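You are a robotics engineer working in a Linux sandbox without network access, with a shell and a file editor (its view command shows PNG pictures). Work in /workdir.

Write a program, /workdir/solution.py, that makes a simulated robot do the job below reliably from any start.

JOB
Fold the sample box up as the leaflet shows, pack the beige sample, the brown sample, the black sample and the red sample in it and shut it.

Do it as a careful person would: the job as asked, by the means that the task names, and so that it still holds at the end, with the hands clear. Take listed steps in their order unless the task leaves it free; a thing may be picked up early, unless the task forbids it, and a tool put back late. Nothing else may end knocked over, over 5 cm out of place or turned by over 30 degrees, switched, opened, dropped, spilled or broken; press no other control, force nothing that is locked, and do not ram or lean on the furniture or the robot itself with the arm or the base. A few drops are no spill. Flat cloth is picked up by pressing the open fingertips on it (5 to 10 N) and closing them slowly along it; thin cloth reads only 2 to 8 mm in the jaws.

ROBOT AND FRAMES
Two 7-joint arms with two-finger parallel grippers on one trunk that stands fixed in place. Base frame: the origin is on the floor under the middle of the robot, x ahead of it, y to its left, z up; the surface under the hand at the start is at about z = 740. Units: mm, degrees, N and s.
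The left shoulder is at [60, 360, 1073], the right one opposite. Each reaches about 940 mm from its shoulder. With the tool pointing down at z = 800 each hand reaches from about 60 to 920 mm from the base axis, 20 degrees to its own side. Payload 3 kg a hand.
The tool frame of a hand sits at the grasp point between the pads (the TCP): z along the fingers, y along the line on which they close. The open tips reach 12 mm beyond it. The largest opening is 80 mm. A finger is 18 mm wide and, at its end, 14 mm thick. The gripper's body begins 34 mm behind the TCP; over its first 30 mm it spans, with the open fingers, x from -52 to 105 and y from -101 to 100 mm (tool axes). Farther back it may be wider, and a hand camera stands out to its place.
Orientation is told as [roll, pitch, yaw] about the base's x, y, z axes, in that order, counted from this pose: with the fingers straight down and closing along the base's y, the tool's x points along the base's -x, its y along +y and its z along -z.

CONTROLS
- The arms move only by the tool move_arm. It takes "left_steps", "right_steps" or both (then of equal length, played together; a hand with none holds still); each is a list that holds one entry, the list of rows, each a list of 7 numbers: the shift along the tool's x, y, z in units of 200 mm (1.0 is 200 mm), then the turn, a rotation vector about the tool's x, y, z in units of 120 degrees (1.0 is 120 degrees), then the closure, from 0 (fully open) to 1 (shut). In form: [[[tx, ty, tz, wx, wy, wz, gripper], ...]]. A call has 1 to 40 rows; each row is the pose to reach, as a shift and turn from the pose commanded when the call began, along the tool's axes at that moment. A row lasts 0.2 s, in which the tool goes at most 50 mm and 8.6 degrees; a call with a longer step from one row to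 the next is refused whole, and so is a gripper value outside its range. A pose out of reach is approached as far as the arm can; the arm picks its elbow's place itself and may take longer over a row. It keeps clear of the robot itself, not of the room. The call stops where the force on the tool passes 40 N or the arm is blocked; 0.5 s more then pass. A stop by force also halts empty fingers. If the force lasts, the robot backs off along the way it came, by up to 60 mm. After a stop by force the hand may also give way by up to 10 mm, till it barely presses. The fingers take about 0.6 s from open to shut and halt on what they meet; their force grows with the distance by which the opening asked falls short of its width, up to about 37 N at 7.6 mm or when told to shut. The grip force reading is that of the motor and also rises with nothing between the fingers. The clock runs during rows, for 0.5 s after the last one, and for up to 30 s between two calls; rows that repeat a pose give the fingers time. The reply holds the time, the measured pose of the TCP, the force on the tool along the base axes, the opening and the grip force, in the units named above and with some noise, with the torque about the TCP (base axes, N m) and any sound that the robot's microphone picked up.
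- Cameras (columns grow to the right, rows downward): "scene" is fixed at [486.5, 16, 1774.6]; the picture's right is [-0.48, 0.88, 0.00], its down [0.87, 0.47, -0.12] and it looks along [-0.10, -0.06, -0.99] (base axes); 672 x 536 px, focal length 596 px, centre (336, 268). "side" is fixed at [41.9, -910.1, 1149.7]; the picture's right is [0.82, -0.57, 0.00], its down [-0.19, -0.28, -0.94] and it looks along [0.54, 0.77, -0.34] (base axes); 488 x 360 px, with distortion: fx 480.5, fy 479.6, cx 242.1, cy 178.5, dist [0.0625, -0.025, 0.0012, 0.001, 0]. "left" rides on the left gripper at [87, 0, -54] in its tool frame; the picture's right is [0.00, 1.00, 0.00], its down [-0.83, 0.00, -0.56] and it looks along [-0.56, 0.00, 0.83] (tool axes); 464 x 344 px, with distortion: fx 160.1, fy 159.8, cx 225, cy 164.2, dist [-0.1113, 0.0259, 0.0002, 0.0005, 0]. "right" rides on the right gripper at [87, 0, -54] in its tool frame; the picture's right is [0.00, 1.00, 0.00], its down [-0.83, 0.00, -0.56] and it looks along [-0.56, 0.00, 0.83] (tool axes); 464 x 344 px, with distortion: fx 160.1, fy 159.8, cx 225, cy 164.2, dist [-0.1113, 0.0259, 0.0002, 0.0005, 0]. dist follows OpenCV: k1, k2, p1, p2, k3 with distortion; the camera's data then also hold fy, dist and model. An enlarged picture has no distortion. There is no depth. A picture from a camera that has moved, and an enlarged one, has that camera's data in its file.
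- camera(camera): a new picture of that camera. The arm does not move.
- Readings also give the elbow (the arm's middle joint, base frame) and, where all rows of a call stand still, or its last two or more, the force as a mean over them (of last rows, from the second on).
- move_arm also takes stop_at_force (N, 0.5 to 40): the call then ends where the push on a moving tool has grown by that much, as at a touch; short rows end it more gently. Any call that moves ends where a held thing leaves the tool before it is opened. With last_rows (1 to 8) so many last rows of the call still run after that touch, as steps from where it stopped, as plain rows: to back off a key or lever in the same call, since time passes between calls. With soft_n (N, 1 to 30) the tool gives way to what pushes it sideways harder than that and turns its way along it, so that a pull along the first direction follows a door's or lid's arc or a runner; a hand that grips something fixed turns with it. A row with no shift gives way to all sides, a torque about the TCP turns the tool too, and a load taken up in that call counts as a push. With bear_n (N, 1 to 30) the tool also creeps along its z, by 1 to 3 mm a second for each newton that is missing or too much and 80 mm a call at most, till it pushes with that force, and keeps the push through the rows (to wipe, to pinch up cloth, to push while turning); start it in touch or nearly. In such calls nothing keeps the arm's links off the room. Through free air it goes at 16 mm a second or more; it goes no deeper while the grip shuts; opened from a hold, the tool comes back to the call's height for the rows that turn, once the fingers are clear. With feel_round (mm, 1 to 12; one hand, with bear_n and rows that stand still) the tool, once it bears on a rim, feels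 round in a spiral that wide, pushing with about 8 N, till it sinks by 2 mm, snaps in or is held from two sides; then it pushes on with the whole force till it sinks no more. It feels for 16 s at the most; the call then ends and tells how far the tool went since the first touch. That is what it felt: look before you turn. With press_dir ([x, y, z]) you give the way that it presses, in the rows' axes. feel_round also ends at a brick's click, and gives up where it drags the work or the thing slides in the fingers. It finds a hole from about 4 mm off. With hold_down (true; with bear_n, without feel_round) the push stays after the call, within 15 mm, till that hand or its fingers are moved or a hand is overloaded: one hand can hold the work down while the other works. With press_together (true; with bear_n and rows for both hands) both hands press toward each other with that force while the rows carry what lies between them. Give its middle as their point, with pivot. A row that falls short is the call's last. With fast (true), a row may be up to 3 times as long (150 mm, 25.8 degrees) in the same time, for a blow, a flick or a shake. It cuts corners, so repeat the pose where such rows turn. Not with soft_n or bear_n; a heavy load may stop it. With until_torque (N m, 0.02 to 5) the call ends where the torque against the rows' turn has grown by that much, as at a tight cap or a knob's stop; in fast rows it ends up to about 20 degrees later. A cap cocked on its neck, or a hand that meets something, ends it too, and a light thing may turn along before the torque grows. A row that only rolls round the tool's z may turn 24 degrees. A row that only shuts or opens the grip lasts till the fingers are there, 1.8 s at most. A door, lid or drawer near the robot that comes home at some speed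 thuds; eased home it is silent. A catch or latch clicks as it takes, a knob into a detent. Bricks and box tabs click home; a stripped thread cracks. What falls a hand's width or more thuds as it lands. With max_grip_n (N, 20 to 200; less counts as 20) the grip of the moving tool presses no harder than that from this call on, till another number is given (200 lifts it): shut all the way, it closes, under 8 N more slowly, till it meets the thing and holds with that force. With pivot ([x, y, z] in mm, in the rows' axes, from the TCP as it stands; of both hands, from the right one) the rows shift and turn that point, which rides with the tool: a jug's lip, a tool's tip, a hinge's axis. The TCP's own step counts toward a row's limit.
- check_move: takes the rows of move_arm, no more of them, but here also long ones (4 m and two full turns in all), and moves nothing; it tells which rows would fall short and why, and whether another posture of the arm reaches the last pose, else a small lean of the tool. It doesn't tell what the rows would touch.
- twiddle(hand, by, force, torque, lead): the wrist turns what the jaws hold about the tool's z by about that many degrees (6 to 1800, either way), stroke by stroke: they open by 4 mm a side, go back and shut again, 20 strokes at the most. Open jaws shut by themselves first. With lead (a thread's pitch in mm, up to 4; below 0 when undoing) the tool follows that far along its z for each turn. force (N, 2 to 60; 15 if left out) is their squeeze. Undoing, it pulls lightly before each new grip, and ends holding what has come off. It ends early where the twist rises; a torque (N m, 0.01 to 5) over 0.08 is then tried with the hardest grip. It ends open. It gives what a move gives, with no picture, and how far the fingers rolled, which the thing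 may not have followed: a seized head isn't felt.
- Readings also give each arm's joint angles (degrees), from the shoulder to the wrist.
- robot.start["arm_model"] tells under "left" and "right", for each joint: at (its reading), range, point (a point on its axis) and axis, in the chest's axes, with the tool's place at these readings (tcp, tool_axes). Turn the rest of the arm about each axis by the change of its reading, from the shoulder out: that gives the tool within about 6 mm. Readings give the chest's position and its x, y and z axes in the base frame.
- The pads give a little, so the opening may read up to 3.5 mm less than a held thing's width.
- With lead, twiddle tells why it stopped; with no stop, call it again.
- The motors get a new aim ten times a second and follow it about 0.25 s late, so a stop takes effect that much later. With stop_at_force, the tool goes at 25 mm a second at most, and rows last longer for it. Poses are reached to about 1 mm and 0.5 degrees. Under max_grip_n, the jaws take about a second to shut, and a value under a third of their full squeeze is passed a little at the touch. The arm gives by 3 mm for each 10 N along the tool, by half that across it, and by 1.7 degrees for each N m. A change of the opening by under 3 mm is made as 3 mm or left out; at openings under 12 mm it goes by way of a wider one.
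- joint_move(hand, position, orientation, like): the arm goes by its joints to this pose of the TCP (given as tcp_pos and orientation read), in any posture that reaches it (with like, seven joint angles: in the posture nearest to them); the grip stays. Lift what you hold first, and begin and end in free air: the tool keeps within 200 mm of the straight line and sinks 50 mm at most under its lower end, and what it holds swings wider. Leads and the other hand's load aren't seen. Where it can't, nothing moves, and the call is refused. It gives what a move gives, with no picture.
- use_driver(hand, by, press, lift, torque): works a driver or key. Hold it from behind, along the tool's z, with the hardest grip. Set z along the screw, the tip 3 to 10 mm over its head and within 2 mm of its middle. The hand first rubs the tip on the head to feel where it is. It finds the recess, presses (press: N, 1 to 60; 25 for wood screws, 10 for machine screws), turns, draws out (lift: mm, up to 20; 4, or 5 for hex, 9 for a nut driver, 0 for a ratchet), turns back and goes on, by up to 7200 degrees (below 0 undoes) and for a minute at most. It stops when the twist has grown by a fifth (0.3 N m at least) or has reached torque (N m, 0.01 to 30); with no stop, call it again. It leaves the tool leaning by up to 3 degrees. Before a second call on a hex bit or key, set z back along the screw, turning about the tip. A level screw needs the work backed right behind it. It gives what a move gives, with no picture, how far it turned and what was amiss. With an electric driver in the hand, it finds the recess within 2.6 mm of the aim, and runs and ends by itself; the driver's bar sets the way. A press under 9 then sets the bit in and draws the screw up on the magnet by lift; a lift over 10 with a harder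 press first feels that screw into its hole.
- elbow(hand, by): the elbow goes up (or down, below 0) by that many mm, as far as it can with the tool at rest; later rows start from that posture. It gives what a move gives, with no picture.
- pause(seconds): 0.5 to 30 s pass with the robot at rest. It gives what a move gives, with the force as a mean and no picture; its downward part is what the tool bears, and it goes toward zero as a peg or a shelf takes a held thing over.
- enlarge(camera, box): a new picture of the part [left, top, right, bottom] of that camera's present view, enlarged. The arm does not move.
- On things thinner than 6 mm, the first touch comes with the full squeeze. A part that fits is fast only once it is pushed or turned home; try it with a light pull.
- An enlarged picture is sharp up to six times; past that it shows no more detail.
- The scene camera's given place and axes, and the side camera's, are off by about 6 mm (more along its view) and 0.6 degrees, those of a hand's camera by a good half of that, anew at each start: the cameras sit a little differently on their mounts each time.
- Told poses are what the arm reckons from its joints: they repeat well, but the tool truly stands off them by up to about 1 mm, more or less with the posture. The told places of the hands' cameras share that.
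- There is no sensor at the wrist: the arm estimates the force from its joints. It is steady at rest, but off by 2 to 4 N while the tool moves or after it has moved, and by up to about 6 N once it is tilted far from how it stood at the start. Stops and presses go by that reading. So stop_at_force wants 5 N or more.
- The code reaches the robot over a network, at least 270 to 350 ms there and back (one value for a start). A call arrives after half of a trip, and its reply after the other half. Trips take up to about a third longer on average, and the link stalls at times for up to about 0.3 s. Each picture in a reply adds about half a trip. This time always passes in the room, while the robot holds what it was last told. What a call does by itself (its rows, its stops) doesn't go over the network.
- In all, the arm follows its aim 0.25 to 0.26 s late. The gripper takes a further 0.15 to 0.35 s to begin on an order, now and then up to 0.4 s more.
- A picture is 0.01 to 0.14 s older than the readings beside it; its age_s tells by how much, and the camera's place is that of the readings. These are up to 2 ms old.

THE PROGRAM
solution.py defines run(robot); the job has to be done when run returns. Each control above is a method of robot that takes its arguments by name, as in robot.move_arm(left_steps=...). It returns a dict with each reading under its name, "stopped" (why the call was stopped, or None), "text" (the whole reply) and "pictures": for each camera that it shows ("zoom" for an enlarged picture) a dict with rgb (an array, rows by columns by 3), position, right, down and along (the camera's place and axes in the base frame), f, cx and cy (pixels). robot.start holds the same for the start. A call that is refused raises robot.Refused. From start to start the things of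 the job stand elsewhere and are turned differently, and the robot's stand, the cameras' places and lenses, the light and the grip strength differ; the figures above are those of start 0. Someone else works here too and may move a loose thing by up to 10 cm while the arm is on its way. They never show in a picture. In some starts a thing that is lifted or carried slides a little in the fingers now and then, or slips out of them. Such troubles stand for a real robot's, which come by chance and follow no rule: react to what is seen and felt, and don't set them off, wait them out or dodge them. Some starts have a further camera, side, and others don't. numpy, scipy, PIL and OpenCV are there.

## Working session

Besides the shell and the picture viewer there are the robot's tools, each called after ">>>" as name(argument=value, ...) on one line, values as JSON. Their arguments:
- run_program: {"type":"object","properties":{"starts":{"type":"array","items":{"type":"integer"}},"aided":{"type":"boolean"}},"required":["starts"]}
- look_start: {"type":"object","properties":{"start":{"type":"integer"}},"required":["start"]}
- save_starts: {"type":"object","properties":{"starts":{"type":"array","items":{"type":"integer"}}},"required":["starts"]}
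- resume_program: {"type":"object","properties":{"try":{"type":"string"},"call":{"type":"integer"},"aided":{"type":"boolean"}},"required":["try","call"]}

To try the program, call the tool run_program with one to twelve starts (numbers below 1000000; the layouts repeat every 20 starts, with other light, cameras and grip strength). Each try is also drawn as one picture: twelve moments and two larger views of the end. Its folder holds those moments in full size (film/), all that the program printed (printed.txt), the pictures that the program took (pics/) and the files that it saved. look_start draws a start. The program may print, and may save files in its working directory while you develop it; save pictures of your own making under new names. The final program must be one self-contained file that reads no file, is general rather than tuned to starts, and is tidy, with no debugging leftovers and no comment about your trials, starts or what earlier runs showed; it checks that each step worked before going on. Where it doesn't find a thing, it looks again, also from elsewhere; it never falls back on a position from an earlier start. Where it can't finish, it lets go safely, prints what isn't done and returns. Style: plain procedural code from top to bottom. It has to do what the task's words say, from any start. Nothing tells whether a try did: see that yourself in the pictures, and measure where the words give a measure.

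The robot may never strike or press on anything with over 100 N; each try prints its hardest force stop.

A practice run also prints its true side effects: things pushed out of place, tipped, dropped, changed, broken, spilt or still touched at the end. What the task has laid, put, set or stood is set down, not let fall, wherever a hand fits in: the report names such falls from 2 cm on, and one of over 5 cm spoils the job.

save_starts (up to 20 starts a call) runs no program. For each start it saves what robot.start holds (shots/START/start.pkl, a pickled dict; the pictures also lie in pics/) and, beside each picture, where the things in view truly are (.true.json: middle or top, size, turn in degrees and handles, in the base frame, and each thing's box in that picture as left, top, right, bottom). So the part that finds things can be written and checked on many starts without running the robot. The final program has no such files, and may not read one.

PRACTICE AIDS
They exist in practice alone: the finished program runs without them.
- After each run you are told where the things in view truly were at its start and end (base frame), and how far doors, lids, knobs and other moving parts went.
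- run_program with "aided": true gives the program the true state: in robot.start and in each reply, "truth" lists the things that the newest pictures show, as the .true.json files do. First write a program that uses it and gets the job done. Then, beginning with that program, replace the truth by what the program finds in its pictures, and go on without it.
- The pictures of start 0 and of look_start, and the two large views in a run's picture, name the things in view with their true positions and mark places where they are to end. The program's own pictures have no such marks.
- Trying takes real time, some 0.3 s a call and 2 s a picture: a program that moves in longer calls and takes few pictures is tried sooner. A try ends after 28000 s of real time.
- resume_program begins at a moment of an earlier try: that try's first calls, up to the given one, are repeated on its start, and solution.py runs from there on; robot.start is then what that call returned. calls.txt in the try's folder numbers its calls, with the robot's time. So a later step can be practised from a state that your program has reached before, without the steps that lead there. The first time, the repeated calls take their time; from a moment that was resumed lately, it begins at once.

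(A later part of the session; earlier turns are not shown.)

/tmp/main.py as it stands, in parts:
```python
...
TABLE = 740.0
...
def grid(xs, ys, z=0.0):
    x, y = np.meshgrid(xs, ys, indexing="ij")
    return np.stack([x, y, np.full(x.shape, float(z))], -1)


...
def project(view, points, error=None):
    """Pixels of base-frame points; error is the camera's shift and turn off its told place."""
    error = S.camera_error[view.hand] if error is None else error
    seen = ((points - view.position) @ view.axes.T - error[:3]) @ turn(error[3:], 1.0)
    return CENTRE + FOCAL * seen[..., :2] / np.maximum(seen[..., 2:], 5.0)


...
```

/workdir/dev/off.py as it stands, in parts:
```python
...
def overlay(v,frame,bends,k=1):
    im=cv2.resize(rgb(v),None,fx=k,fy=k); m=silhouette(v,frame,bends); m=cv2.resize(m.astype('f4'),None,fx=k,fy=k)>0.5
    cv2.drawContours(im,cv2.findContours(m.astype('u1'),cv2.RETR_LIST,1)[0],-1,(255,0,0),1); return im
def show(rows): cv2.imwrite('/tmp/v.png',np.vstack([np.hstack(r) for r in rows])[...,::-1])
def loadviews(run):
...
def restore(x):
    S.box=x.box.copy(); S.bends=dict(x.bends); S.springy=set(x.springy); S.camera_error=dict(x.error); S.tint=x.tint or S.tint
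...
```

>>> run_program(starts=[14,5], aided=true)

```text
start 14: the program ran to its end; ended at 307 s after 158 calls; force stops 1, the hardest at 40 N; side effects: none; picture: runs/048_start14/film.png
truly, at the start (base frame, mm): sample box middle [477.0, -167.0, 741.0], turned -172.0 degrees; sample middle [431.0, 154.0, 749.0], turned 164.0 degrees; sample box inside top [477.0, -169.0, 743.0], turned -172.0 degrees; sample middle [498.0, 349.0, 749.0], turned 42.0 degrees; sample middle [571.0, 116.0, 749.0], turned 178.0 degrees; sample middle [577.0, 233.0, 749.0], turned 134.0 degrees; sample box left side middle [586.0, -152.0, 741.0], turned to 0.0 degrees (shut 90.0, open 0.0); sample box back wall middle [491.0, -271.0, 741.0], turned to -0.0 degrees (shut 90.0, open 0.0); sample box left back ear middle [600.0, -256.0, 741.0], turned to 0.0 degrees (shut 90.0, open 0.0); sample box front wall middle [463.0, -63.0, 741.0], turned to -0.0 degrees (shut 90.0, open 0.0); sample box left front ear middle [572.0, -46.0, 741.0], turned to -0.0 degrees (shut 90.0, open 0.0); sample box right side middle [368.0, -182.0, 741.0], turned to 0.0 degrees (shut 90.0, open 0.0); sample box wall top middle [460.0, -36.0, 741.0], turned to -0.0 degrees (shut 90.0, open 0.0); sample box right back ear middle [382.0, -286.0, 741.0], turned to 0.0 degrees (shut 90.0, open 0.0); sample box lid middle [505.0, -370.0, 741.0], turned to 0.0 degrees (shut 90.0, open 0.0); sample box left lid wing middle [604.0, -360.0, 741.0], turned to 0.0 degrees (shut 90.0, open 0.0)
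truly, at the end (base frame, mm): sample box middle [468.0, -24.0, 742.0], turned -178.0 degrees; sample middle [610.0, 390.0, 749.0], turned 164.0 degrees; sample box inside top [468.0, -26.0, 743.0], turned -178.0 degrees; sample middle [498.0, 349.0, 749.0], turned 42.0 degrees; sample middle [700.0, 290.0, 749.0], turned 178.0 degrees; sample middle [590.0, 281.0, 749.0], turned 135.0 degrees; sample box lid flap middle [480.0, -325.0, 742.0], turned to 0.1 degrees (shut 90.0, open 0.0); sample box inner wall middle [461.0, 134.0, 741.0], turned to 0.3 degrees (shut 90.0, open 0.0); sample box wall top middle [462.0, 108.0, 742.0], turned to -0.4 degrees (shut 90.0, open 0.0); sample box front wall middle [463.0, 81.0, 742.0], turned to 0.0 degrees (shut 90.0, open 0.0); sample box left front ear middle [555.0, 87.0, 765.0], turned to -7.0 degrees (shut 90.0, open 0.0); sample box lid middle [476.0, -229.0, 741.0], turned to -0.0 degrees (shut 90.0, open 0.0); sample box right front ear middle [353.0, 79.0, 742.0], turned to 0.0 degrees (shut 90.0, open 0.0); sample box right lid wing middle [376.0, -236.0, 742.0], turned to 0.1 degrees (shut 90.0, open 0.0); sample box left lid wing middle [576.0, -228.0, 742.0], turned to 0.1 degrees (shut 90.0, open 0.0); sample box left side middle [556.0, -21.0, 765.0], turned to 84.5 degrees (shut 90.0, open 0.0)
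truly, parts that move: sample box left side turns from 90 (shut) to 0 (open) degrees: 0 at the start, 0 to 143.4 on the way, 84.5 at the end; sample box back wall turns from 90 (shut) to 0 (open) degrees: -0 at the start, -0 to 0.1 on the way, 0 at the end; sample box left back ear turns from 90 (shut) to 0 (open) degrees: 0 at the start, -20.2 to 0 on the way, -7 at the end; sample box front wall turns from 90 (shut) to 0 (open) degrees: -0 at the start, -0.2 to 0.1 on the way, 0 at the end; sample box left front ear turns from 90 (shut) to 0 (open) degrees: -0 at the start, -20.2 to 0.1 on the way, -7 at the end; sample box right side turns from 90 (shut) to 0 (open) degrees: 0 at the start, 0 to 0.7 on the way, 0.6 at the end; sample box wall top turns from 90 (shut) to 0 (open) degrees: -0 at the start, -0.4 to 1.4 on the way, -0.4 at the end; sample box right back ear turns from 90 (shut) to 0 (open) degrees: 0 at the start, 0 to 0.1 on the way, 0.1 at the end
fold a back ear in: the ear still stands out
fold a back ear in: the ear still stands out
fold a back ear in: the ear still stands out
Stopped: could not fold a back ear in.  Not done: folding the ears, locking the front wall, folding the wings and the flap, raising the back wall, packing the samples, shutting the lid.

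start 5: the program ran to its end; ended at 462 s after 228 calls; force stops 2, the hardest at 40 N; side effects: none; picture: runs/048_start5/film.png
truly, at the start (base frame, mm): sample box middle [388.0, -197.0, 741.0], turned 174.0 degrees; sample middle [542.0, 206.0, 749.0], turned 38.0 degrees; sample box inside top [388.0, -199.0, 743.0], turned 174.0 degrees; sample middle [336.0, 262.0, 749.0], turned 175.0 degrees; sample middle [448.0, 137.0, 749.0], turned 74.0 degrees; sample middle [356.0, 118.0, 749.0], turned -160.0 degrees; leaflet middle [706.0, -84.0, 873.0], turned -83.0 degrees; sample box left side middle [498.0, -209.0, 741.0], turned to 0.0 degrees (shut 90.0, open 0.0); sample box left back ear middle [486.0, -313.0, 741.0], turned to 0.0 degrees (shut 90.0, open 0.0); sample box left front ear middle [509.0, -102.0, 741.0], turned to -0.0 degrees (shut 90.0, open 0.0); sample box left lid wing middle [465.0, -415.0, 741.0], turned to 0.0 degrees (shut 90.0, open 0.0); sample box back wall middle [377.0, -302.0, 741.0], turned to -0.0 degrees (shut 90.0, open 0.0); sample box front wall middle [400.0, -93.0, 741.0], turned to -0.0 degrees (shut 90.0, open 0.0); sample box wall top middle [403.0, -66.0, 741.0], turned to -0.0 degrees (shut 90.0, open 0.0); sample box inner wall middle [405.0, -40.0, 741.0], turned to 0.0 degrees (shut 90.0, open 0.0); sample box lid middle [366.0, -401.0, 741.0], turned to 0.0 degrees (shut 90.0, open 0.0)
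truly, at the end (base frame, mm): sample box middle [363.0, -26.0, 741.0], turned -180.0 degrees; sample middle [589.0, 253.0, 749.0], turned 38.0 degrees; sample box inside top [363.0, -28.0, 743.0], turned -180.0 degrees; sample middle [336.0, 262.0, 749.0], turned 175.0 degrees; sample middle [450.0, 280.0, 749.0], turned 74.0 degrees; sample middle [540.0, 351.0, 749.0], turned -160.0 degrees; sample box lid flap middle [364.0, -327.0, 742.0], turned to 0.4 degrees (shut 90.0, open 0.0); sample box lid middle [363.0, -231.0, 742.0], turned to -0.0 degrees (shut 90.0, open 0.0); sample box right lid wing middle [263.0, -235.0, 742.0], turned to 0.3 degrees (shut 90.0, open 0.0); sample box left lid wing middle [463.0, -234.0, 742.0], turned to 0.2 degrees (shut 90.0, open 0.0); sample box wall top middle [362.0, 52.0, 789.0], turned to 85.9 degrees (shut 90.0, open 0.0); sample box back wall middle [363.0, -131.0, 742.0], turned to 0.0 degrees (shut 90.0, open 0.0); sample box front wall middle [362.0, 56.0, 765.0], turned to 89.4 degrees (shut 90.0, open 0.0); sample box inner wall middle [362.0, 49.0, 766.0], turned to 93.3 degrees (shut 90.0, open 0.0); sample box right back ear middle [302.0, -107.0, 765.0], turned to 84.0 degrees (shut 90.0, open 0.0); sample box left back ear middle [424.0, -108.0, 765.0], turned to 81.8 degrees (shut 90.0, open 0.0)
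truly, parts that move: sample box left side turns from 90 (shut) to 0 (open) degrees: 0 at the start, 0 to 144.9 on the way, 89 at the end; sample box left back ear turns from 90 (shut) to 0 (open) degrees: 0 at the start, -24.4 to 151.7 on the way, 81.8 at the end; sample box left front ear turns from 90 (shut) to 0 (open) degrees: -0 at the start, -24.4 to 155.5 on the way, 89.6 at the end; sample box left lid wing turns from 90 (shut) to 0 (open) degrees: 0 at the start, 0 to 0.2 on the way, 0.2 at the end; sample box back wall turns from 90 (shut) to 0 (open) degrees: -0 at the start, -0.1 to 0.1 on the way, 0 at the end; sample box front wall turns from 90 (shut) to 0 (open) degrees: -0 at the start, -0.1 to 90.9 on the way, 89.4 at the end; sample box wall top turns from 90 (shut) to 0 (open) degrees: -0 at the start, -0.5 to 98.1 on the way, 85.9 at the end; sample box inner wall turns from 90 (shut) to 0 (open) degrees: 0 at the start, 0 to 109.7 on the way, 93.3 at the end
fold a side up: the finger did not get under the panel
fold a front ear in: stopped in row 5 (left hand): the force on the tool passed its limit at 40 N (the readings are from after the stop); the commanded pose is now the measured one
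fold a wing: it found no way there; nothing moved
fold a wing: it found no way there; nothing moved
fold a wing: it found no way there; nothing moved
Stopped: could not fold a wing.  Not done: folding the wings and the flap, raising the back wall, packing the samples, shutting the lid.
```

```bash
cd /workdir; grep -E "slide_blank|work|LOC" runs/048_start14/log.txt | head -14 | cut -c1-180; sed -n '/stage 1/,$p' runs/048_start14/log.txt | head -48 | cut -c1-180
```

```text
[60] slide_blank:818 105.8 L[282.7 423.6 109.9] F[1 0 -1] w65.4 R[-27.7 -231.6 199.8] F[1 1 0] w0.0 | 
[61] slide_blank:820 joint 107.9 R[-0.3 -200.5 109.7] F[2 2 2] w0.0 q[-44 15 39 136 1 48 -7] | 
[62] slide_blank:820 joint 109.5 L[-0.8 109.6 110.6] F[-2 0 0] w65.4 q[0 33 44 118 -6 41 42] | 
[63] slide_blank:820 111.4 L[-0.1 110.5 110.2] F[0 0 -1] w0.0 | 
[64] LOC r [476.6 -166.3 7.5] err [-0.5 0.8 -0.2] hits 268 0.95
[65] slide_blank:827 113.5 L[0. 110. 12.9] F[-1 0 -1] w0.0 R[-0.1 -199.3 14. ] F[2 1 0] w0.0 | 
[66] slide_blank:828 115.0 L[0.3 110.2 6.4] F[-1 3 7] w0.0 R[-0.3 -199.2 6.4] F[0 0 10] w0.0 | 
[67] slide_blank:831 118.8 L[18.8 227.9 6.9] F[-2 -1 4] w0.0 R[-15.2 -72.3 7.9] F[1 2 3] w0.0 | box[-2.6 112.8 -3.2] | 16 (left hand): passed its limit at 40 N 
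[68] slide_blank:833 120.5 L[0.1 82.5 108.7] F[-2 1 -3] w0.0 R[5.7 -220.1 109.7] F[2 2 1] w0.0 | box[8.7 -33. 4.4] 
[69] LOC r [473. -52.4 4.3] err [-0.7 0.6 -0.1] hits 230 0.82
[70] slide_blank:827 122.7 L[0.6 109.5 13.8] F[0 3 -1] w0.0 R[0.2 -200.9 14.6] F[2 0 1] w0.0 | 
[71] slide_blank:828 124.1 L[0.5 109.7 6.5] F[-3 3 8] w0.0 R[0.9 -200.2 6.5] F[-2 1 10] w0.0 | 
[72] slide_blank:831 126.3 L[2. 136.4 5.5] F[-2 -6 17] w0.0 R[-20.6 -167.5 7.1] F[3 -2 6] w0.0 | box[-5.2 24.9 -2.4] 
[73] slide_blank:833 127.9 L[-1.5 107.4 103.7] F[1 1 -1] w0.0 R[-0.1 -199.9 108.6] F[2 1 0] w0.0 | box[2.2 -4.9 2. ] 
==== stage 1 call 74
[75] withdraw:244 130.3 L[-2.6 268.4 130.6] F[-1 -1 -1] w0.0 | 
[76] withdraw:244 132.1 R[-2.3 -368.9 131.6] F[3 1 2] w0.0 | 
[77] hold_down:857 joint 134.3 L[-0.3 94.8 130.1] F[1 1 -1] w0.0 q[-1 16 35 132 -4 44 38] | 
[78] hold_down:857 136.0 L[-0.2 94.9 130.1] F[2 1 -1] w80.2 | 
[79] LOC l [466.9 -25.3 2. ] err [-0.4 -0.4 -0. ] hits 226 1.00
[80] hold_down:859 138.5 L[0.8 95.3 9.1] F[1 -1 -2] w80.2 | 
[81] hold_down:861 140.3 L[1.4 94.4 4.4] F[-5 5 20] w79.4 | 
[82] press_down:231 142.0 L[1.4 94.4 4.3] F[-8 7 30] w79.4 | 
[83] press_down:231 143.6 L[1.4 94.4 4.1] F[-1 -1 28] w79.4 | 
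[84] inspect:874 joint 146.4 R[-0.5 -199.9 150.3] F[2 0 -1] w0.0 q[-3 -2 21 150 1 32 -75] lF[-2 0 28] | 
[85] LOC r [467. -25.6 1.7] err [-0.4 -0.2 -0.1] hits 214 1.00
[86] crease:910 joint 149.2 R[153.9 -54.8 100.1] F[-1 1 2] w0.0 q[-4 35 32 110 -21 39 -53] lF[-2 0 29] | 
[87] touch_table:883 151.2 R[154.5 -54.8 3.6] F[2 0 2] w0.0 lF[-2 0 29] | 
[88] touch_table:885 154.1 R[154. -54.5 0.9] F[1 2 1] w0.0 lF[-2 0 30] | | 9 (right hand): touch
[89] crease:914 157.9 R[131.4 -56.6 32.5] F[11 -1 2] w0.0 lF[-3 0 29] | sF=42 box[-1.7 0.2 -0.7] 
[90] crease:916 160.2 R[152.1 -55.6 3.2] F[0 2 0] w0.0 lF[-2 1 27] | sF=16 box[-1.7 0.2 -0.7] 
[91] crease:917 163.7 R[109.7 -54.9 34.9] F[5 2 0] w0.0 lF[-2 1 27] | sF=75 box[-1.7 0.2 -0.7] 
[92] crease:920 166.1 R[71.1 -54.2 23.8] F[3 1 15] w0.0 lF[-3 1 29] | sF=140 efF=-9 ebF=-9 box[-1.7 0.2 -0.7] 
[93] crease:921 pause 174.9 lF[-3 1 29] rF[2 1 12] | sF=143 efF=-20 ebF=-20 box[-1.7 0.2 -0.7] 
[94] crease:922 177.8 R[122. -55.8 99.7] F[2 2 0] w0.0 lF[-2 1 26] | sF=85 efF=-7 ebF=-7 box[-1.7 0.2 -0.7] 
[95] inspect:874 joint 179.7 R[-0.3 -200.4 150.2] F[2 2 0] w0.0 q[12 -2 6 150 0 32 -74] lF[-5 1 30] | box[-1.6 0.2 -0.7] 
[96] LOC r [465.7 -25.3 0.8] err [0.3 0.1 -0.3] hits 161 0.98
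[97] LOC r [465.7 -25.3 0.8] err [0.2 0.2 -0.3] hits 161 0.97
[98] crease:910 joint 182.4 R[-155.3 -55.2 100.6] F[2 2 0] w0.0 q[27 -2 22 163 14 16 -55] lF[-3 1 30] | 
[99] touch_table:883 184.5 R[-154. -54.4 3.1] F[1 1 0] w0.0 lF[-3 1 29] | 
[100] touch_table:885 187.1 R[-153.9 -55. -1.9] F[2 2 1] w0.0 lF[-2 1 27] | 
[101] crease:914 190.9 R[-127.7 -54.7 30.2] F[-1 1 0] w0.0 lF[1 1 28] | box[2.6 -0.2 1.3] 
[102] crease:916 193.1 R[-151.4 -55.3 2.2] F[2 1 1] w0.0 lF[1 1 28] | box[2.6 -0.2 1.3] 
[103] crease:917 196.6 R[-108.7 -54.6 33.9] F[0 1 0] w0.0 lF[1 1 28] | box[3.2 -0.3 1.4] 
[104] crease:920 199.0 R[-68.4 -55.5 16.4] F[1 1 1] w0.0 lF[0 1 28] | box[3.2 -0.3 1.4] 
[105] crease:921 pause 207.8 lF[0 1 28] rF[1 1 1] | box[3.2 -0.3 1.4] 
[106] crease:922 210.8 R[-123. -55. 100.5] F[0 2 1] w0.0 lF[1 1 28] | box[3.2 -0.3 1.4] 
[107] inspect:874 joint 213.1 R[0.3 -199.8 149.9] F[3 1 0] w0.0 q[10 -2 9 150 0 32 -73] lF[2 -1 27] | box[3.2 -0.3 1.4] 
[108] LOC r [467.8 -25.6 2.2] err [-1. -0. -0.1] hits 119 1.00
==== stage 2 call 108
[109] LOC r [468. -25.6 2.1] err [-0.9 0. -0.1] hits 119 1.00
[110] fold_ear:940 216.4 R[-91.7 -121.8 13.3] F[0 1 0] w36.1 lF[2 -1 26] | 
[111] fold_ear:942 220.4 R[-25.2 -88.6 22. ] F[1 2 -1] w36.1 lF[2 -1 27] | 
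[112] fold_ear:944 223.8 R[-43.3 -55.4 22.7] F[3 1 0] w36.1 lF[1 -1 27] | 
[113] fold_ear:945 226.3 R[-24.4 -86.2 100.8] F[1 2 2] w36.1 lF[2 -1 27] | 
[114] inspect:874 joint 227.8 R[0.3 -199.7 149.6] F[3 2 -2] w36.1 q[5 -1 13 149 1 32 -75] lF[2 1 27] | 
[115] LOC r [467.8 -25.2 2.1] err [-1. 0.3 -0.1] hits 121 0.93
OUT back ear- true 0.1
PRINT fold a back ear in: the ear still stands out
[116] withdraw:244 230.1 R[-0.4 -370.1 151.6] F[1 3 -1] w36.1 lF[1 1 29] | 
[117] withdraw:240 231.4 L[3.1 97. 30.5] F[0 1 -2] w80.2 | 
[118] withdraw:244 233.6 L[-2.5 270.6 129.8] F[0 -1 -1] w80.2 | 
```

```bash
cd /workdir && grep -E "slide_blank|^work|SEE" runs/048_start5/log.txt | cut -c1-180;  sed -n '/stage 1/,$p' runs/048_start5/log.txt | grep -v withdraw | cut -c1-170
```

```text
[14] SEE beige[543 205 40] e[0.8 -1.3 2. ] black[446 135 75] e[-1.8 -2.1 1. ] brown[336 259 175] e[0.1 -3. 0. ] red[355 115 20] e[-0.6 -3.1 0. ]
[21] SEE beige[541 205 38] e[-0.6 -1.2 -0.5] black[447 135 75] e[-1.5 -1.8 1. ]
[23] SEE beige[542 204 38] e[-0. -2. -0.5] black[447 135 75] e[-0.9 -2.1 1. ]
[35] SEE black[448 136 75] e[0.3 -1.4 1. ] red[357 117 20] e[0.8 -1.1 0. ]
[37] SEE black[448 136 75] e[0.3 -1.4 1. ]
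[49] SEE red[356 117 20] e[-0.2 -1.4 0. ]
[51] SEE red[356 117 20] e[-0.2 -1.4 0. ]
[59] slide_blank:818 104.1 L[90.5 561.7 109.7] F[-2 0 -3] w80.0 R[114.6 -190. 199.9] F[1 -1 -1] w0.0 | 
[60] slide_blank:820 joint 105.6 R[-0.4 -200.3 109.9] F[1 0 0] w0.0 q[-13 -6 3 161 13 43 -23] | 
[61] slide_blank:820 joint 109.3 L[-0.3 109.9 110.5] F[1 1 -2] w80.0 q[3 31 46 124 -5 36 47] | 
[62] slide_blank:820 111.6 L[-0.1 110. 110.4] F[1 1 -2] w0.0 | 
[64] slide_blank:827 113.8 L[0.5 110.7 13.6] F[0 0 -1] w0.0 R[-0.5 -199.7 14.4] F[0 0 0] w0.0 | box[0.9 1.8 0.3] 
[65] slide_blank:828 115.2 L[0.1 110.6 6.2] F[-3 -1 9] w0.0 R[-0. -200.2 6.2] F[-2 1 11] w0.0 | box[0.9 1.8 0.3] 
[66] slide_blank:831 119.4 L[-49.5 252.4 8.1] F[-2 -8 6] w8.6 R[-21.8 -47.1 8.1] F[2 4 2] w0.0 | box[-19.4 145.2 5. ] | 17 (left hand): passed its limit at 40 N 
[67] slide_blank:833 121.2 L[6.7 79.8 107.9] F[0 0 -2] w0.0 R[0.4 -224.3 110. ] F[0 0 -1] w0.0 | box[7.6 -34.6 -1.6] 
[69] slide_blank:827 123.4 L[0.3 110.1 14.5] F[-1 0 -2] w0.0 R[0.4 -200. 14.6] F[0 0 1] w0.0 | box[1.1 2.1 0.3] 
[70] slide_blank:828 124.8 L[0.1 110.2 6.3] F[-3 0 8] w0.0 R[-0.2 -199.9 6.1] F[-4 2 10] w0.0 | box[1.1 2.1 0.3] 
[71] slide_blank:831 126.8 L[-10.2 142.3 5.6] F[3 -7 17] w0.0 R[-1.2 -163.2 6.3] F[0 -3 8] w0.0 | box[-3.9 30.3 1.6] 
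[72] slide_blank:833 128.5 L[-0.6 107.6 104.4] F[0 0 -2] w0.0 R[-0.5 -200. 108. ] F[0 1 -2] w0.0 | box[1.8 -5.5 -0.2] 
work [360. -20. 0.] cam [-0.37 2.01 -7.13 -0.12 0.17 0.16] [5.38 0.96 -3.04 -0.19 -0.3 0.17]
==== stage 1 call 73
[76] hold_down:857 joint 136.3 L[-0. 94.7 130.3] F[0 1 -2] w0.0 q[-14 4 56 147 6 38 37] | box[1.3 1.9 0.2] 
[77] hold_down:857 138.4 L[-0.1 94.9 130.3] F[0 1 -2] w80.0 | box[1.3 1.9 0.2] 
[78] LOC l [362.1 -26.1 -0.2] err [0.4 -0.6 -0. ] hits 174 0.77
[79] hold_down:859 140.9 L[-0.5 96. 9.2] F[0 1 -2] w80.0 | 
[80] hold_down:861 142.8 L[0.1 94.5 4.3] F[-11 8 28] w80.0 | 
[81] press_down:231 144.4 L[0.3 94.5 4.3] F[-8 6 25] w80.0 | 
[82] press_down:231 146.0 L[0.2 94.4 4.2] F[-6 2 28] w80.0 | 
[83] inspect:874 joint 148.2 R[-0.6 -200. 150.3] F[0 -2 -1] w0.0 q[24 -19 0 168 0 30 -66] lF[-6 2 29] | 
[84] LOC r [362.1 -27.4 -0.4] err [-0. -1.8 -0.3] hits 192 0.86
[85] crease:910 joint 150.9 R[154.5 -55. 100.2] F[-1 -2 -1] w0.0 q[-5 22 34 132 -16 28 -49] lF[-7 2 29] | box[0. 1.8 0.3] 
[86] touch_table:883 152.9 R[153.8 -54.9 3.9] F[1 0 2] w0.0 lF[-6 2 28] | box[0. 1.8 0.3] 
[87] touch_table:885 155.4 R[154. -54.6 1.1] F[2 0 1] w0.0 lF[-6 2 28] | box[0. 1.8 0.3] | 8 (right hand): touch
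[88] crease:914 159.2 R[131.7 -57. 32.5] F[9 -4 1] w0.0 lF[-5 3 29] | sF=42 box[-1.8 2. -0.5] 
[89] crease:916 161.5 R[151.8 -55.7 3. ] F[0 0 0] w0.0 lF[-4 2 28] | sF=17 box[-1.8 2. -0.5] 
[90] crease:917 164.9 R[109.8 -55.2 34.8] F[5 0 -1] w0.0 lF[-4 2 29] | sF=76 box[-1.8 2. -0.5] 
[91] crease:920 167.4 R[70.9 -54.8 23.3] F[4 -3 15] w0.0 lF[-4 2 28] | sF=141 efF=-12 ebF=-12 box[-1.8 2. -0.5] 
[92] crease:921 pause 176.2 lF[-4 2 28] rF[3 -2 12] | sF=145 efF=-24 ebF=-24 box[-1.8 2. -0.5] 
[93] crease:922 179.8 R[124.4 -55.2 100.2] F[0 0 0] w0.0 lF[-4 2 29] | sF=86 efF=-10 ebF=-10 box[-1.8 2. -0.5] 
[94] inspect:874 joint 181.9 R[0.7 -200. 150.5] F[1 0 0] w0.0 q[24 -19 0 168 0 30 -66] lF[-4 2 28] | box[-1.8 2. -0.6] 
[95] LOC r [360.6 -27.3 -1.3] err [0.3 -1.9 -0.3] hits 151 0.83
[96] LOC r [360.4 -27.3 -1.2] err [0.2 -1.8 -0.3] hits 148 0.82
[97] crease:910 joint 184.7 R[-153.3 -55.2 99.9] F[1 -1 0] w0.0 q[42 -10 27 173 28 13 -47] lF[-4 1 27] | box[-0.1 1.8 0.3] 
[98] touch_table:883 186.8 R[-155. -54.4 4.1] F[-1 -1 0] w0.0 lF[-4 2 28] | box[-0.1 1.8 0.3] 
[99] touch_table:885 189.6 R[-154.5 -55.3 -2.6] F[0 -1 0] w0.0 lF[-4 2 28] | box[-0.1 1.8 0.3] 
[100] crease:914 193.4 R[-130. -56.3 29.4] F[-9 -4 -1] w0.0 lF[-1 2 28] | sN=39 box[4. 1.7 1.5] 
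[101] crease:916 195.6 R[-151.1 -54.9 2.5] F[1 -1 0] w0.0 lF[-1 2 29] | sN=15 box[4. 1.7 1.5] 
[102] crease:917 199.1 R[-120.5 -55.3 31.7] F[-5 -2 4] w0.0 lF[-1 1 29] | sN=56 box[4.2 1.7 1.6] | 13 (right hand): touch
PRINT fold a side up: the finger did not get under the panel
[109] hold_down:857 joint 212.5 L[-0.1 95.2 130.2] F[0 1 -1] w80.0 q[-15 4 56 147 5 39 37] | box[3.3 2.3 1.5] 
[110] LOC l [364.5 -25.6 0.2] err [0.7 -0.6 -0. ] hits 92 1.00
[111] hold_down:859 215.1 L[-0.2 94.2 9.3] F[0 0 -1] w80.0 | 
[112] hold_down:861 216.9 L[-0.3 94. 4.2] F[-8 3 26] w80.0 | 
[113] press_down:231 218.5 L[-0.2 94. 4.2] F[-9 3 27] w80.0 | 
[114] press_down:231 220.2 L[-0.3 94. 4.1] F[-3 -1 27] w80.0 | 
[115] inspect:874 joint 224.7 R[-0.6 -200.3 150.5] F[1 0 0] w0.0 q[23 -18 0 168 0 30 -67] lF[-3 -1 28] | 
[116] LOC r [363.3 -26.7 0.1] err [-0.5 -1.7 -0.1] hits 119 1.00
[117] crease:910 joint 227.0 R[-154.7 -55.7 99.8] F[1 -1 0] w0.0 q[42 -10 27 173 28 14 -49] lF[-2 -1 26] | box[0.4 1.8 0. ] 
[118] touch_table:883 229.1 R[-153.8 -54.3 4.6] F[1 -1 1] w0.0 lF[-3 -1 27] | box[0.4 1.8 0. ] 
[119] touch_table:885 232.1 R[-155.1 -54.9 -3. ] F[1 -1 1] w0.0 lF[-3 -1 27] | box[0.4 1.8 0. ] 
[120] crease:914 235.9 R[-128. -55. 28.7] F[-4 -1 -3] w0.0 lF[-3 -1 27] | sN=52 box[1. 1.8 0.4] 
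[121] crease:916 238.2 R[-152.4 -55. 1.8] F[-1 0 0] w0.0 lF[-4 -1 27] | sN=28 box[1. 1.8 0.4] 
[122] crease:917 241.6 R[-110.1 -55.1 32.6] F[-4 0 -3] w0.0 lF[-3 -1 27] | sN=76 box[1.3 1.8 0.3] 
[123] crease:920 244.0 R[-71.1 -55. 20.5] F[-12 -4 17] w0.0 lF[-5 -1 31] | sN=144 efN=-18 ebN=-18 box[1.3 1.8 0.3] 
[124] crease:921 pause 252.9 lF[-4 -1 30] rF[-8 -2 12] | sN=149 efN=-36 ebN=-36 box[1.9 1.9 0.5] 
[125] crease:922 255.7 R[-123.5 -55. 99.4] F[0 1 -2] w0.0 lF[-3 1 27] | sN=88 efN=-17 ebN=-17 box[1.9 1.9 0.5] 
[126] inspect:874 joint 257.6 R[-0.2 -200.4 150.7] F[0 0 0] w0.0 q[24 -18 0 168 0 31 -67] lF[-3 1 28] | box[1.8 2. 0.4] 
[127] LOC r [364.5 -26.7 0.4] err [-0.7 -2. -0.1] hits 119 1.00
==== stage 2 call 127
[128] LOC r [364.5 -26.7 0.4] err [-0.6 -2. -0.1] hits 119 1.00
[129] fold_ear:940 262.6 R[-89.8 -122. 12.4] F[-1 -1 0] w35.9 lF[-3 1 26] | box[0.6 2.1 0.2] 
[130] fold_ear:942 266.5 R[-25.6 -88.4 21.4] F[0 -1 1] w35.9 lF[-3 1 28] | sN=83 ebN=88 box[0.6 2.1 0.2] 
[131] fold_ear:944 269.9 R[-43.4 -55.8 21.9] F[1 -1 -1] w35.9 lF[-3 1 27] | sN=76 ebN=156 box[0.7 2. 0.2] 
[132] fold_ear:945 272.3 R[-24.8 -86.4 99.5] F[0 -1 -1] w35.9 lF[-3 1 26] | ebN=84 box[0.7 2. 0.2] 
[133] inspect:874 joint 276.0 R[-0.1 -199.9 150. ] F[1 -1 0] w35.9 q[23 -18 0 168 0 30 -67] lF[-3 1 27] | box[0.6 2. 0.1] 
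[134] LOC r [364.6 -26.8 0.4] err [-0.6 -2.1 -0.2] hits 130 1.00
[135] LOC r [364.6 -26.8 0.4] err [-0.5 -2.1 -0.2] hits 129 0.99
[136] fold_ear:940 279.3 R[89.5 -122.7 12.5] F[1 0 0] w35.9 lF[-2 2 27] | box[0.4 2. 0.1] 
[137] fold_ear:942 283.1 R[25.7 -87.8 21.6] F[0 -2 0] w35.9 lF[-2 2 27] | sF=82 ebF=88 box[0.4 1.9 0.1] 
[138] fold_ear:944 286.5 R[43. -55.5 21.9] F[-2 -1 0] w35.9 lF[-2 2 28] | sF=73 ebF=152 box[0.6 1.9 0.2] 
[139] fold_ear:945 289.0 R[24.1 -86.6 99.3] F[2 0 0] w35.9 lF[-2 2 27] | ebF=82 box[0.6 1.9 0.2] 
[140] inspect:874 joint 290.8 R[0.1 -200.1 150.3] F[0 1 0] w35.9 q[24 -18 0 168 0 30 -67] lF[-3 0 28] | box[0.5 1.8 0.2] 
[141] LOC r [364.9 -26.8 0.4] err [-0.3 -1.8 -0.2] hits 140 0.99
[145] hold_down:857 joint 298.8 R[-0.2 -99.8 130.3] F[1 0 1] w35.9 q[37 -7 -1 164 -22 16 -124] | box[-0.2 2.3 0.2] 
[146] hold_down:857 300.6 R[-0.2 -100. 130.2] F[1 0 0] w79.6 | box[-0.2 2.3 0.2] 
[147] LOC r [364.8 -26.1 0.4] err [0.1 -1.6 -0.2] hits 168 0.99
[148] hold_down:859 303.1 R[0.4 -100.1 9.2] F[0 -1 0] w79.6 | box[-0.1 1.6 0.2] 
[149] hold_down:861 305.0 R[0.5 -100. 4.1] F[0 -2 29] w79.8 | box[-0.1 1.6 0.2] 
[150] press_down:231 306.6 R[0.5 -100. 4.2] F[0 -3 27] w79.8 | box[-0.1 1.6 0.2] 
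[151] inspect:874 joint 309.3 L[0.1 115. 129.8] F[-1 2 -1] w80.0 q[41 -2 1 155 1 28 -49] rF[0 -4 28] | box[-0.1 1.6 0.2] 
[152] inspect:874 311.4 L[0.2 114.7 130.2] F[0 2 -2] w35.5 rF[0 -3 27] | box[-0.1 1.7 0.2] 
[153] LOC l [365. -24.5 0.8] err [0.3 -0. 0.2] hits 45 0.82
[154] fold_ear:940 314.2 L[91.1 122.4 13.9] F[-1 1 -2] w35.5 rF[0 -3 27] | 
[155] fold_ear:942 318.1 L[25.5 88.5 22.3] F[0 0 -2] w35.5 rF[0 -3 28] | sF=80 efF=90 
[156] fold_ear:944 321.5 L[43.4 55.3 22.2] F[-1 1 -2] w35.5 rF[0 -3 28] | sF=74 efF=156 
[157] fold_ear:945 323.9 L[24.7 85.7 100.8] F[-1 0 -3] w35.5 rF[0 -3 27] | efF=84 
[158] inspect:874 joint 325.3 L[-0.4 115.3 130.5] F[0 -2 -2] w35.5 q[48 -3 -6 155 0 27 -48] rF[0 -3 27] | 
[159] LOC l [364.2 -24.4 0.5] err [-0.6 -0. -0.1] hits 55 0.82
[160] LOC l [364. -24.5 0.5] err [-0.7 -0.1 -0.1] hits 62 0.93
[161] fold_ear:940 328.9 L[-92. 121.2 42.3] F[-1 0 -1] w35.5 rF[0 -1 1] | sN=74 efN=-14 | 5 (left hand): passed its limit at 40 N 
[162] press_down:231 330.5 R[0.8 -101.7 4.2] F[1 -2 26] w79.6 | 
PRINT fold a front ear in: stopped in row 5 (left hand): the force on the tool passed its limit at 40 N (the readings are from after the stop); the commanded pose is now 
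[169] hold_down:857 joint 343.3 R[0. -100.3 130.3] F[2 -2 0] w79.6 q[42 -7 -6 163 -24 17 -121] | 
[170] LOC r [363.4 -26.2 0.4] err [0. -1.4 -0.3] hits 175 1.00
[171] hold_down:859 345.9 R[0.1 -99.1 9.3] F[0 0 0] w79.6 | 
[172] hold_down:861 347.7 R[-0.1 -99.6 4.3] F[2 -2 30] w79.8 | 
[173] press_down:231 349.4 R[-0.1 -99.6 4.3] F[2 -2 30] w79.8 | 
[174] inspect:874 joint 351.9 L[-0.3 114.5 130.5] F[1 1 -2] w35.5 q[44 -2 -2 155 0 27 -47] rF[3 1 26] | 
[175] LOC l [363. -24.6 0.5] err [-0.4 0.1 -0.1] hits 63 0.94
[176] fold_ear:940 355.5 L[-90.3 123.4 13. ] F[-1 -1 -1] w35.5 rF[2 -2 27] | sN=72 
[177] fold_ear:942 359.3 L[-25.5 88.2 22. ] F[-1 2 -2] w35.5 rF[2 -2 25] | sN=80 efN=91 
[178] fold_ear:944 362.8 L[-43.6 55.4 21.7] F[1 0 -2] w35.5 rF[2 -2 27] | sN=75 efN=156 
[179] fold_ear:945 365.2 L[-25.3 85.9 100.2] F[0 -1 -3] w35.5 rF[2 -2 27] | efN=84 
[180] inspect:874 joint 370.1 L[-0.4 114.7 130.1] F[1 1 -1] w35.5 q[37 -3 5 155 1 27 -48] rF[2 -2 27] | 
[181] LOC l [362.6 -24.7 0.5] err [-0.7 -0. 0. ] hits 76 0.95
==== stage 3 call 181
[182] LOC l [362.6 -24.7 0.5] err [-0.7 -0. 0. ] hits 74 0.93
[183] straighten_sides:954 373.1 L[-94.1 52.2 32.6] F[0 0 0] w35.5 rF[2 -2 27] | 
[184] straighten_sides:955 375.2 L[-70. 52.8 33.3] F[-3 1 -2] w35.7 rF[1 -2 27] | sN=90 
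[185] straighten_sides:956 377.0 L[-83.6 52.8 89.3] F[0 0 -3] w35.5 rF[2 -2 26] | 
[186] straighten_sides:954 379.0 L[94.9 52.8 32.9] F[-1 -1 -2] w35.5 rF[1 -2 27] | 
[187] straighten_sides:955 381.1 L[70.3 52.4 33.6] F[2 -1 -1] w35.5 rF[1 -2 27] | sF=90 
[188] straighten_sides:956 382.9 L[84.5 52.9 90.1] F[0 0 -1] w35.5 rF[1 -2 27] | sF=86 
[189] lock_front_wall:996 joint 386.1 L[44.6 170.3 130.4] F[-1 0 -2] w35.5 q[34 -1 -3 151 6 35 27] rF[2 -2 26] | 
[190] lock_front_wall:996 387.7 L[44.5 170.4 130.6] F[-1 0 -2] w0.0 rF[1 -2 27] | 
OUT inner wall true 0.3
[192] touch_table:883 390.4 L[46.1 204.9 3.8] F[-1 -1 -1] w0.0 rF[1 -1 27] | 
[193] touch_table:885 392.8 L[45.4 205. 1.1] F[-2 1 -1] w0.0 rF[1 -2 27] | | 8 (left hand): touch
[194] raise_front_wall:981 397.5 L[45.1 165.6 52. ] F[0 5 2] w0.0 rF[0 -5 29] | fw=3 top=40 in=22 box[0.8 -1.5 -0.2] 
[195] raise_front_wall:984 400.3 L[45. 153.6 20.2] F[-2 0 -1] w79.6 rF[0 -4 29] | fw=0 top=16 in=7 
[196] raise_front_wall:985 408.2 L[58.5 43.5 86. ] F[0 2 1] w79.8 rF[0 -4 29] | sF=83 sN=86 efF=87 fw=74 top=34 in=16 
[197] raise_front_wall:987 411.4 L[58.4 118.3 144.2] F[0 0 -3] w79.6 rF[1 -4 29] | efF=84 top=19 in=9 
[198] raise_front_wall:988 413.2 L[45.7 169. 130.1] F[0 0 -2] w79.6 rF[0 -4 29] | 
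[200] lock_front_wall:1001 416.5 L[57.6 163. 56.9] F[0 1 -2] w69.9 rF[0 -4 29] | fw=51 top=21 
[201] lock_front_wall:1002 420.2 L[58.8 80.2 39.6] F[0 2 2] w69.9 rF[0 -4 29] | sF=85 efF=98 efN=99 fw=91 top=67 in=21 
[202] lock_front_wall:1004 422.6 L[58.5 68.1 44.3] F[2 0 1] w44.1 rF[0 -4 29] | efF=90 efN=89 fw=84 top=77 in=18 
[203] lock_front_wall:1005 424.6 L[58.1 63.4 26.1] F[0 -1 4] w44.1 rF[0 -4 29] | sF=90 efF=93 efN=92 fw=91 top=98 in=29 
[204] lock_front_wall:1006 427.3 L[51.9 67.9 11. ] F[0 -3 3] w30.0 rF[0 -3 29] | efF=90 efN=90 in=54 
[205] lock_front_wall:1007 430.1 L[52.1 77. 13.1] F[-3 7 11] w8.9 rF[0 -4 28] | sF=88 top=70 in=110 
[206] lock_front_wall:1008 431.7 L[52.1 77.1 13.1] F[-2 1 9] w8.9 rF[0 -4 29] | 
[207] lock_front_wall:1011 434.6 L[52. 77. 11.9] F[-5 5 32] w9.1 rF[1 -4 28] | top=80 in=100 heard: click, click
[208] lock_front_wall:1012 436.3 L[51.6 78.4 5.4] F[0 1 -1] w34.0 rF[0 -4 29] | top=86 in=93 
[209] lock_front_wall:1013 437.5 L[52. 78.3 74.5] F[1 1 -2] w34.0 rF[1 -4 28] | 
==== stage 4 call 209
REFUSED joint_move hold_down it found no way there; nothing moved
PRINT fold a wing: it found no way there; nothing moved
REFUSED joint_move hold_down it found no way there; nothing moved
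PRINT fold a wing: it found no way there; nothing moved
REFUSED joint_move hold_down it found no way there; nothing moved
PRINT fold a wing: it found no way there; nothing moved
PRINT Stopped: could not fold a wing. Not done: folding the wings and the flap, raising the back wall, packing the samples, shutting the lid.
```

```bash
cd /workdir; cat dev/kin.py dev/model.py; tail -3 runs/048_start5/joints.txt
```

```text
import numpy as np
from scipy.spatial.transform import Rotation as Rot
from model import RANGE,DH,M,SG,LINK,handboxes,handpts,boxdist
E7=np.eye(4); E7[:3,:3]=Rot.from_euler('z',135,degrees=True).as_matrix(); E7[2,3]=207
def frames(q):
    f=np.radians(q*SG+[0,0,0,0,0,180,45]); N=len(q)
    T=np.tile(np.eye(4),(N,1,1)); T[:,:3,3]=[60,-360,1073]; out=[]
    for k,(a,d,al) in enumerate(DH):
        ca,sa,c,s=np.cos(np.radians(al)),np.sin(np.radians(al)),np.cos(f[:,k]),np.sin(f[:,k])
        A=np.zeros((N,4,4)); A[:,0,0]=c; A[:,0,1]=-s; A[:,0,3]=a; A[:,1,0]=s*ca; A[:,1,1]=c*ca; A[:,1,2]=-sa; A[:,1,3]=-d*sa
        A[:,2,0]=s*sa; A[:,2,1]=c*sa; A[:,2,2]=ca; A[:,2,3]=d*ca; A[:,3,3]=1
        T=T@A; out.append(T)
    out.append(T@E7); return np.stack(out,1)
def ik(h,p,R,q,free=np.ones(7),it=30):
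    if h=='left': p,R=M@p,M@R@M
    q=np.array(q,float)
    for k in range(it):
        F=frames(q); T=F[:,7]
        e=np.c_[(p-T[:,:3,3])/300,Rot.from_matrix(R@T[:,:3,:3].transpose(0,2,1)).as_rotvec()]
        if np.abs(e).max()<3e-4: break
        z=F[:,:7,:3,2]; J=(np.concatenate([np.cross(z,T[:,None,:3,3]-F[:,:7,:3,3])/300,z],2)*(SG*free)[:,None])
        dq=(J@np.linalg.solve(J.transpose(0,2,1)@J+1e-4*np.eye(6),e[...,None]))[...,0]
        dq*=np.minimum(1,0.25/(np.abs(dq).max(1,keepdims=True)+1e-9)); q=np.clip(q+np.degrees(dq),RANGE[:,0],RANGE[:,1])
    return q,np.linalg.norm(e,axis=1)*300
def postures(h,p,R,q3s):
    pp,RR=(M@p,M@R@M) if h=='left' else (p,R)
    az=np.degrees(np.arctan2(pp[1]+360,pp[0]-60)); yaw=np.degrees(np.arctan2(-RR[1,0],-RR[0,0])); yaw=(yaw+110)%360-110
    q=np.array([[az-0.7*s,35,s,120,-0.7*s,35,az-yaw+0.6*s] for s in q3s],float)
    return ik(h,p,R,q,np.array([1,1,0,1,1,1,1.]),60)
def follow(h,q,poses):
    Q=[];E=[]; a=poses[0]
    for b in poses:
        rv=Rot.from_matrix(a[1].T@b[1]).as_rotvec(); n=max(1,int(np.linalg.norm(b[0]-a[0])/30+np.linalg.norm(rv)/0.2))
        for t in np.arange(1,n+1)/n:
            ps=(a[0]+(b[0]-a[0])*t,a[1]@Rot.from_rotvec(rv*t).as_matrix(),b[2])
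            q,e=ik(h,ps[0],ps[1],q,it=6); Q.append((q,ps)); E.append(e)
        a=b
    return Q,np.max(E,0)
def spheres(h,q):
    F=frames(q); S=np.concatenate([np.concatenate([np.einsum('kj,nij->nki',v[:,:3],F[:,k,:3,:3])+F[:,None,k,:3,3],np.broadcast_to(v[:,3:],(len(q),len(v),1))],2) for k,v in LINK.items() if k>=2],1)
    if h=='left': S[...,1]*=-1
    return S
def tobox(S,pose): return (boxdist(S[...,:3].reshape(-1,3),pose[0],pose[1],handboxes(pose[2])).min(1).reshape(S.shape[:2])-S[...,3]).min(1)
def handgap(a,b): return boxdist(handpts(a[2])@a[1].T+a[0],b[0],b[1],handboxes(b[2])).min()
def pairgap(ha,qa,pa,hb,qb,pb):
    A,B=spheres(ha,qa),spheres(hb,qb)
    D=(np.linalg.norm(A[:,None,:,None,:3]-B[None,:,None,:,:3],axis=4)-A[:,None,:,None,3]-B[None,:,None,:,3]).min((2,3))
    return np.minimum(D,np.minimum(tobox(A,pb)[:,None],tobox(B,pa)[None]))
def margin(q): return np.minimum(q-RANGE[:,0],RANGE[:,1]-q).min(1)
import numpy as np
from scipy.spatial.transform import Rotation as Rot
# Franka chain in the right arm's convention; the left arm is its mirror image
RANGE=np.array([[-164,164],[-99,99],[-164,164],[6,174],[-164,164],[-33,179],[-209,119.]])
DH=[(0,0,0),(0,0,-90),(0,316,90),(82.5,0,90),(-82.5,384,-90),(0,0,90),(88,0,90)]
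M=np.diag([1,-1,1.])
def frames(q):
    f=np.radians([q[0],q[1],q[2],-q[3],q[4],180-q[5],q[6]+45])
    T=np.eye(4); T[:3,3]=[60,-360,1073]; out=[]
    for (a,d,al),t in zip(DH,f):
        ca,sa,c,s=np.cos(np.radians(al)),np.sin(np.radians(al)),np.cos(t),np.sin(t)
        T=T@np.array([[c,-s,0,a],[s*ca,c*ca,-sa,-d*sa],[s*sa,c*sa,ca,d*ca],[0,0,0,1]]); out.append(T)
    E=np.eye(4); E[:3,:3]=Rot.from_euler('z',135,degrees=True).as_matrix(); E[2,3]=207
    out.append(T@E); return out
SG=np.array([1,1,1,-1,1,-1,1])
def fk(h,q):
    T=frames(q)[-1]; p,R=T[:3,3],T[:3,:3]
    return (p,R) if h=='right' else (M@p,M@R@M)
def ik(h,p,R,q,bias=0.15,it=40,rest=None):
    if h=='left': p,R=M@p,M@R@M
    q=np.array(q,float)
    for k in range(it):
        F=frames(q); T=F[-1]
        e=np.r_[(p-T[:3,3])/300,Rot.from_matrix(R@T[:3,:3].T).as_rotvec()]
        J=np.array([np.r_[np.cross(f[:3,2],T[:3,3]-f[:3,3])/300,f[:3,2]]*s for f,s in zip(F[:7],SG)]).T
        Ji=J.T@np.linalg.inv(J@J.T+1e-4*np.eye(6))
        dq=Ji@e
        if k<3 and bias:
            g=np.zeros(7); g[2]=-np.radians(q[2]-(q[0] if rest is None else rest)*0.4); g[4]=-0.3*np.radians(q[4])
            dq+=(np.eye(7)-Ji@J)@g*bias
        n=np.abs(dq).max()
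        if n>0.2: dq*=0.2/n
        q=np.clip(q+np.degrees(dq),RANGE[:,0],RANGE[:,1])
        if k>=3 and np.linalg.norm(e)<3e-4: break
    return q,np.linalg.norm(e[:3])*300,np.degrees(np.linalg.norm(e[3:]))
def cap(a,b,r,n=None):
    a,b=np.array(a,float),np.array(b,float); n=n or max(2,int(np.linalg.norm(b-a)/(0.5*r))+1)
    return [np.r_[a+(b-a)*t,r] for t in np.linspace(0,1,n)]
LINK={0:cap([0,0,-190],[0,0,0],65),1:cap([0,0,-65],[0,0,65],62)+cap([0,0,0],[0,-190,0],60),2:cap([0,0,-120],[0,0,-70],60)+cap([0,0,-70],[82,55,0],58),
 3:cap([0,0,-55],[0,0,55],58)+cap([0,0,55],[-82,70,0],58)+cap([-82,70,0],[-82,120,0],58),
 4:cap([0,0,-260],[0,20,-200],58)+cap([0,55,-190],[0,95,-60],36)+cap([0,70,0],[0,82,0],52),
 5:cap([0,0,-5],[0,0,10],50)+cap([0,0,8],[88,10,0],48)+cap([88,-15,0],[88,45,0],46),
 6:cap([0,0,60],[0,0,80],45)}
LINK={k:np.array(v) for k,v in LINK.items()}
def handboxes(w):
    B=[([-21,-101,-44],[21,101,-34]),([-28,-103,-80],[28,103,-44]),([-32,-103,-126],[32,103,-80]),([-28,-100,-155],[28,100,-126]),([-52,-16,-92],[-26,16,-53]),([68,-16,-73],[106,16,-34]),([55,-6,-90],[80,6,-62]),([28,-6,-112],[58,6,-80])]
    for s in (1,-1):
        for lo,hi in (([-9,0,-6],[9,14,12]),([-10,7,-14],[10,20,-6]),([-10.5,10,-34],[10.5,26,-14])):
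            y=sorted([s*(w/2+lo[1]),s*(w/2+hi[1])]); B.append(([lo[0],y[0],lo[2]],[hi[0],y[1],hi[2]]))
    return np.array(B,float)
_c={}
def handpts(w,step=12):
    k=(round(w/4),step)
    if k not in _c:
        P=[]
        for lo,hi in handboxes(w):
            g=np.stack(np.meshgrid(*[np.linspace(a,b,max(2,int((b-a)/step)+1)) for a,b in zip(lo,hi)]),-1).reshape(-1,3)
            P.append(g[((g==lo)|(g==hi)).any(1)])
        _c[k]=np.vstack(P)
    return _c[k]
def spheres(h,q):
    F=frames(q); S=np.vstack([np.c_[v[:,:3]@F[k][:3,:3].T+F[k][:3,3],v[:,3],np.full(len(v),k+1)] for k,v in LINK.items()])
    if h=='left': S[:,1]*=-1
    return S
def boxdist(P,p,R,B):
    L=(P-p)@R; d=np.maximum(B[None,:,0]-L[:,None],L[:,None]-B[None,:,1])
    return np.linalg.norm(np.maximum(d,0),axis=2)+np.minimum(d.max(2),0)
def clearance(ql,qr,wl,wr):
    A,B=spheres('left',ql),spheres('right',qr); pl,Rl=fk('left',ql); pr,Rr=fk('right',qr)
    D=np.linalg.norm(A[:,None,:3]-B[None,:,:3],axis=2)-A[:,None,3]-B[None,:,3]; i,j=np.unravel_index(D.argmin(),D.shape)
    c=[(D.min(),f'L{A[i,4]:.0f}-R{B[j,4]:.0f}')]
    D=boxdist(A[:,:3],pr,Rr,handboxes(wr)).min(1)-A[:,3]; c.append((D.min(),f'L{A[D.argmin(),4]:.0f}-Rhand'))
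    D=boxdist(B[:,:3],pl,Rl,handboxes(wl)).min(1)-B[:,3]; c.append((D.min(),f'Lhand-R{B[D.argmin(),4]:.0f}'))
    if np.linalg.norm(pl-pr)<330:
        D=boxdist(handpts(wl)@Rl.T+pl,pr,Rr,handboxes(wr)); c.append((D.min(),f'Lhand-Rhand{np.unravel_index(D.argmin(),D.shape)[1]}'))
    return min(c)
if __name__=='__main__':
    import pickle
    np.set_printoptions(precision=2,suppress=True)
    for i in (0,5):
        d=pickle.load(open(f'/workdir/shots/{i}/start.pkl','rb'))
        for h in ('left','right'): print(fk(h,d['arm_model'][h]['at']),d[h+'_tcp_pos'])
    from lib import *
    setbox([467,-171],-21)
    for X,z in ((66,15),(60,54),(80,25),(143,0)):
        l=P([-40,0,6],rot('y',-20),60); r=P([X,0,z],rot('z',180),40)
        ql,qr=[30,0,10,130,0,50,30],[10,0,5,130,0,50,-130]
        for k in range(8): ql=ik('left',l[0],l[1],ql)[0]; qr=ik('right',r[0],r[1],qr)[0]
        print(X,z,ql,qr,clearance(ql,qr,60,40))
223 360.5 245.7 882.1 0.0 4.9 0.6 39.7 -15.3 -22.2 167.1 -7.8 32.0 25.9 72.8 389.9 1398.1 361.2 -294.6 883.0 -0.1 9.8 -179.3 50.2 -27.2 -54.6 173.7 -60.9 24.3 -127.2 46.1 -480.8 1376.0
224 359.8 244.9 882.0 0.1 4.9 0.6 39.8 -15.3 -22.1 167.1 -7.8 32.0 26.1 71.9 389.9 1398.0 361.2 -294.6 883.0 -0.1 9.8 -179.3 50.2 -27.2 -54.6 173.7 -60.9 24.3 -127.2 46.1 -480.8 1376.0
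225 359.8 244.9 882.0 0.0 4.9 0.6 39.8 -15.3 -22.1 167.1 -7.8 32.0 26.1 71.9 389.9 1398.0 361.2 -294.6 883.0 -0.1 9.8 -179.3 50.2 -27.2 -54.6 173.7 -60.9 24.3 -127.2 46.1 -480.8 1376.0
```

```bash
cd /workdir && python3 - <<'E'
exec(open('/workdir/dev/off.py').read())
V=loadviews('048_start14'); ims=[]
for x in V:
    if x.n in (97,108,79):
        restore(x); tb={k:(v or 0) for k,v in x.true_bends.items()}
        im=overlay(x.view,x.true,tb,2); cv2.putText(im,f'{x.n} {x.hand}',(5,20),0,0.6,(255,255,0),2)
        for xx in (300,320,340):
            for p in project(x.view,grid([xx],np.arange(-300,200,20),TABLE)[0]): cv2.circle(im,tuple((p*2+.5).astype(int)),1,(0,255,0),-1)
        ims.append(im)
show([[ims[0]],[ims[1]]])
E
```

```text
(no output)
```

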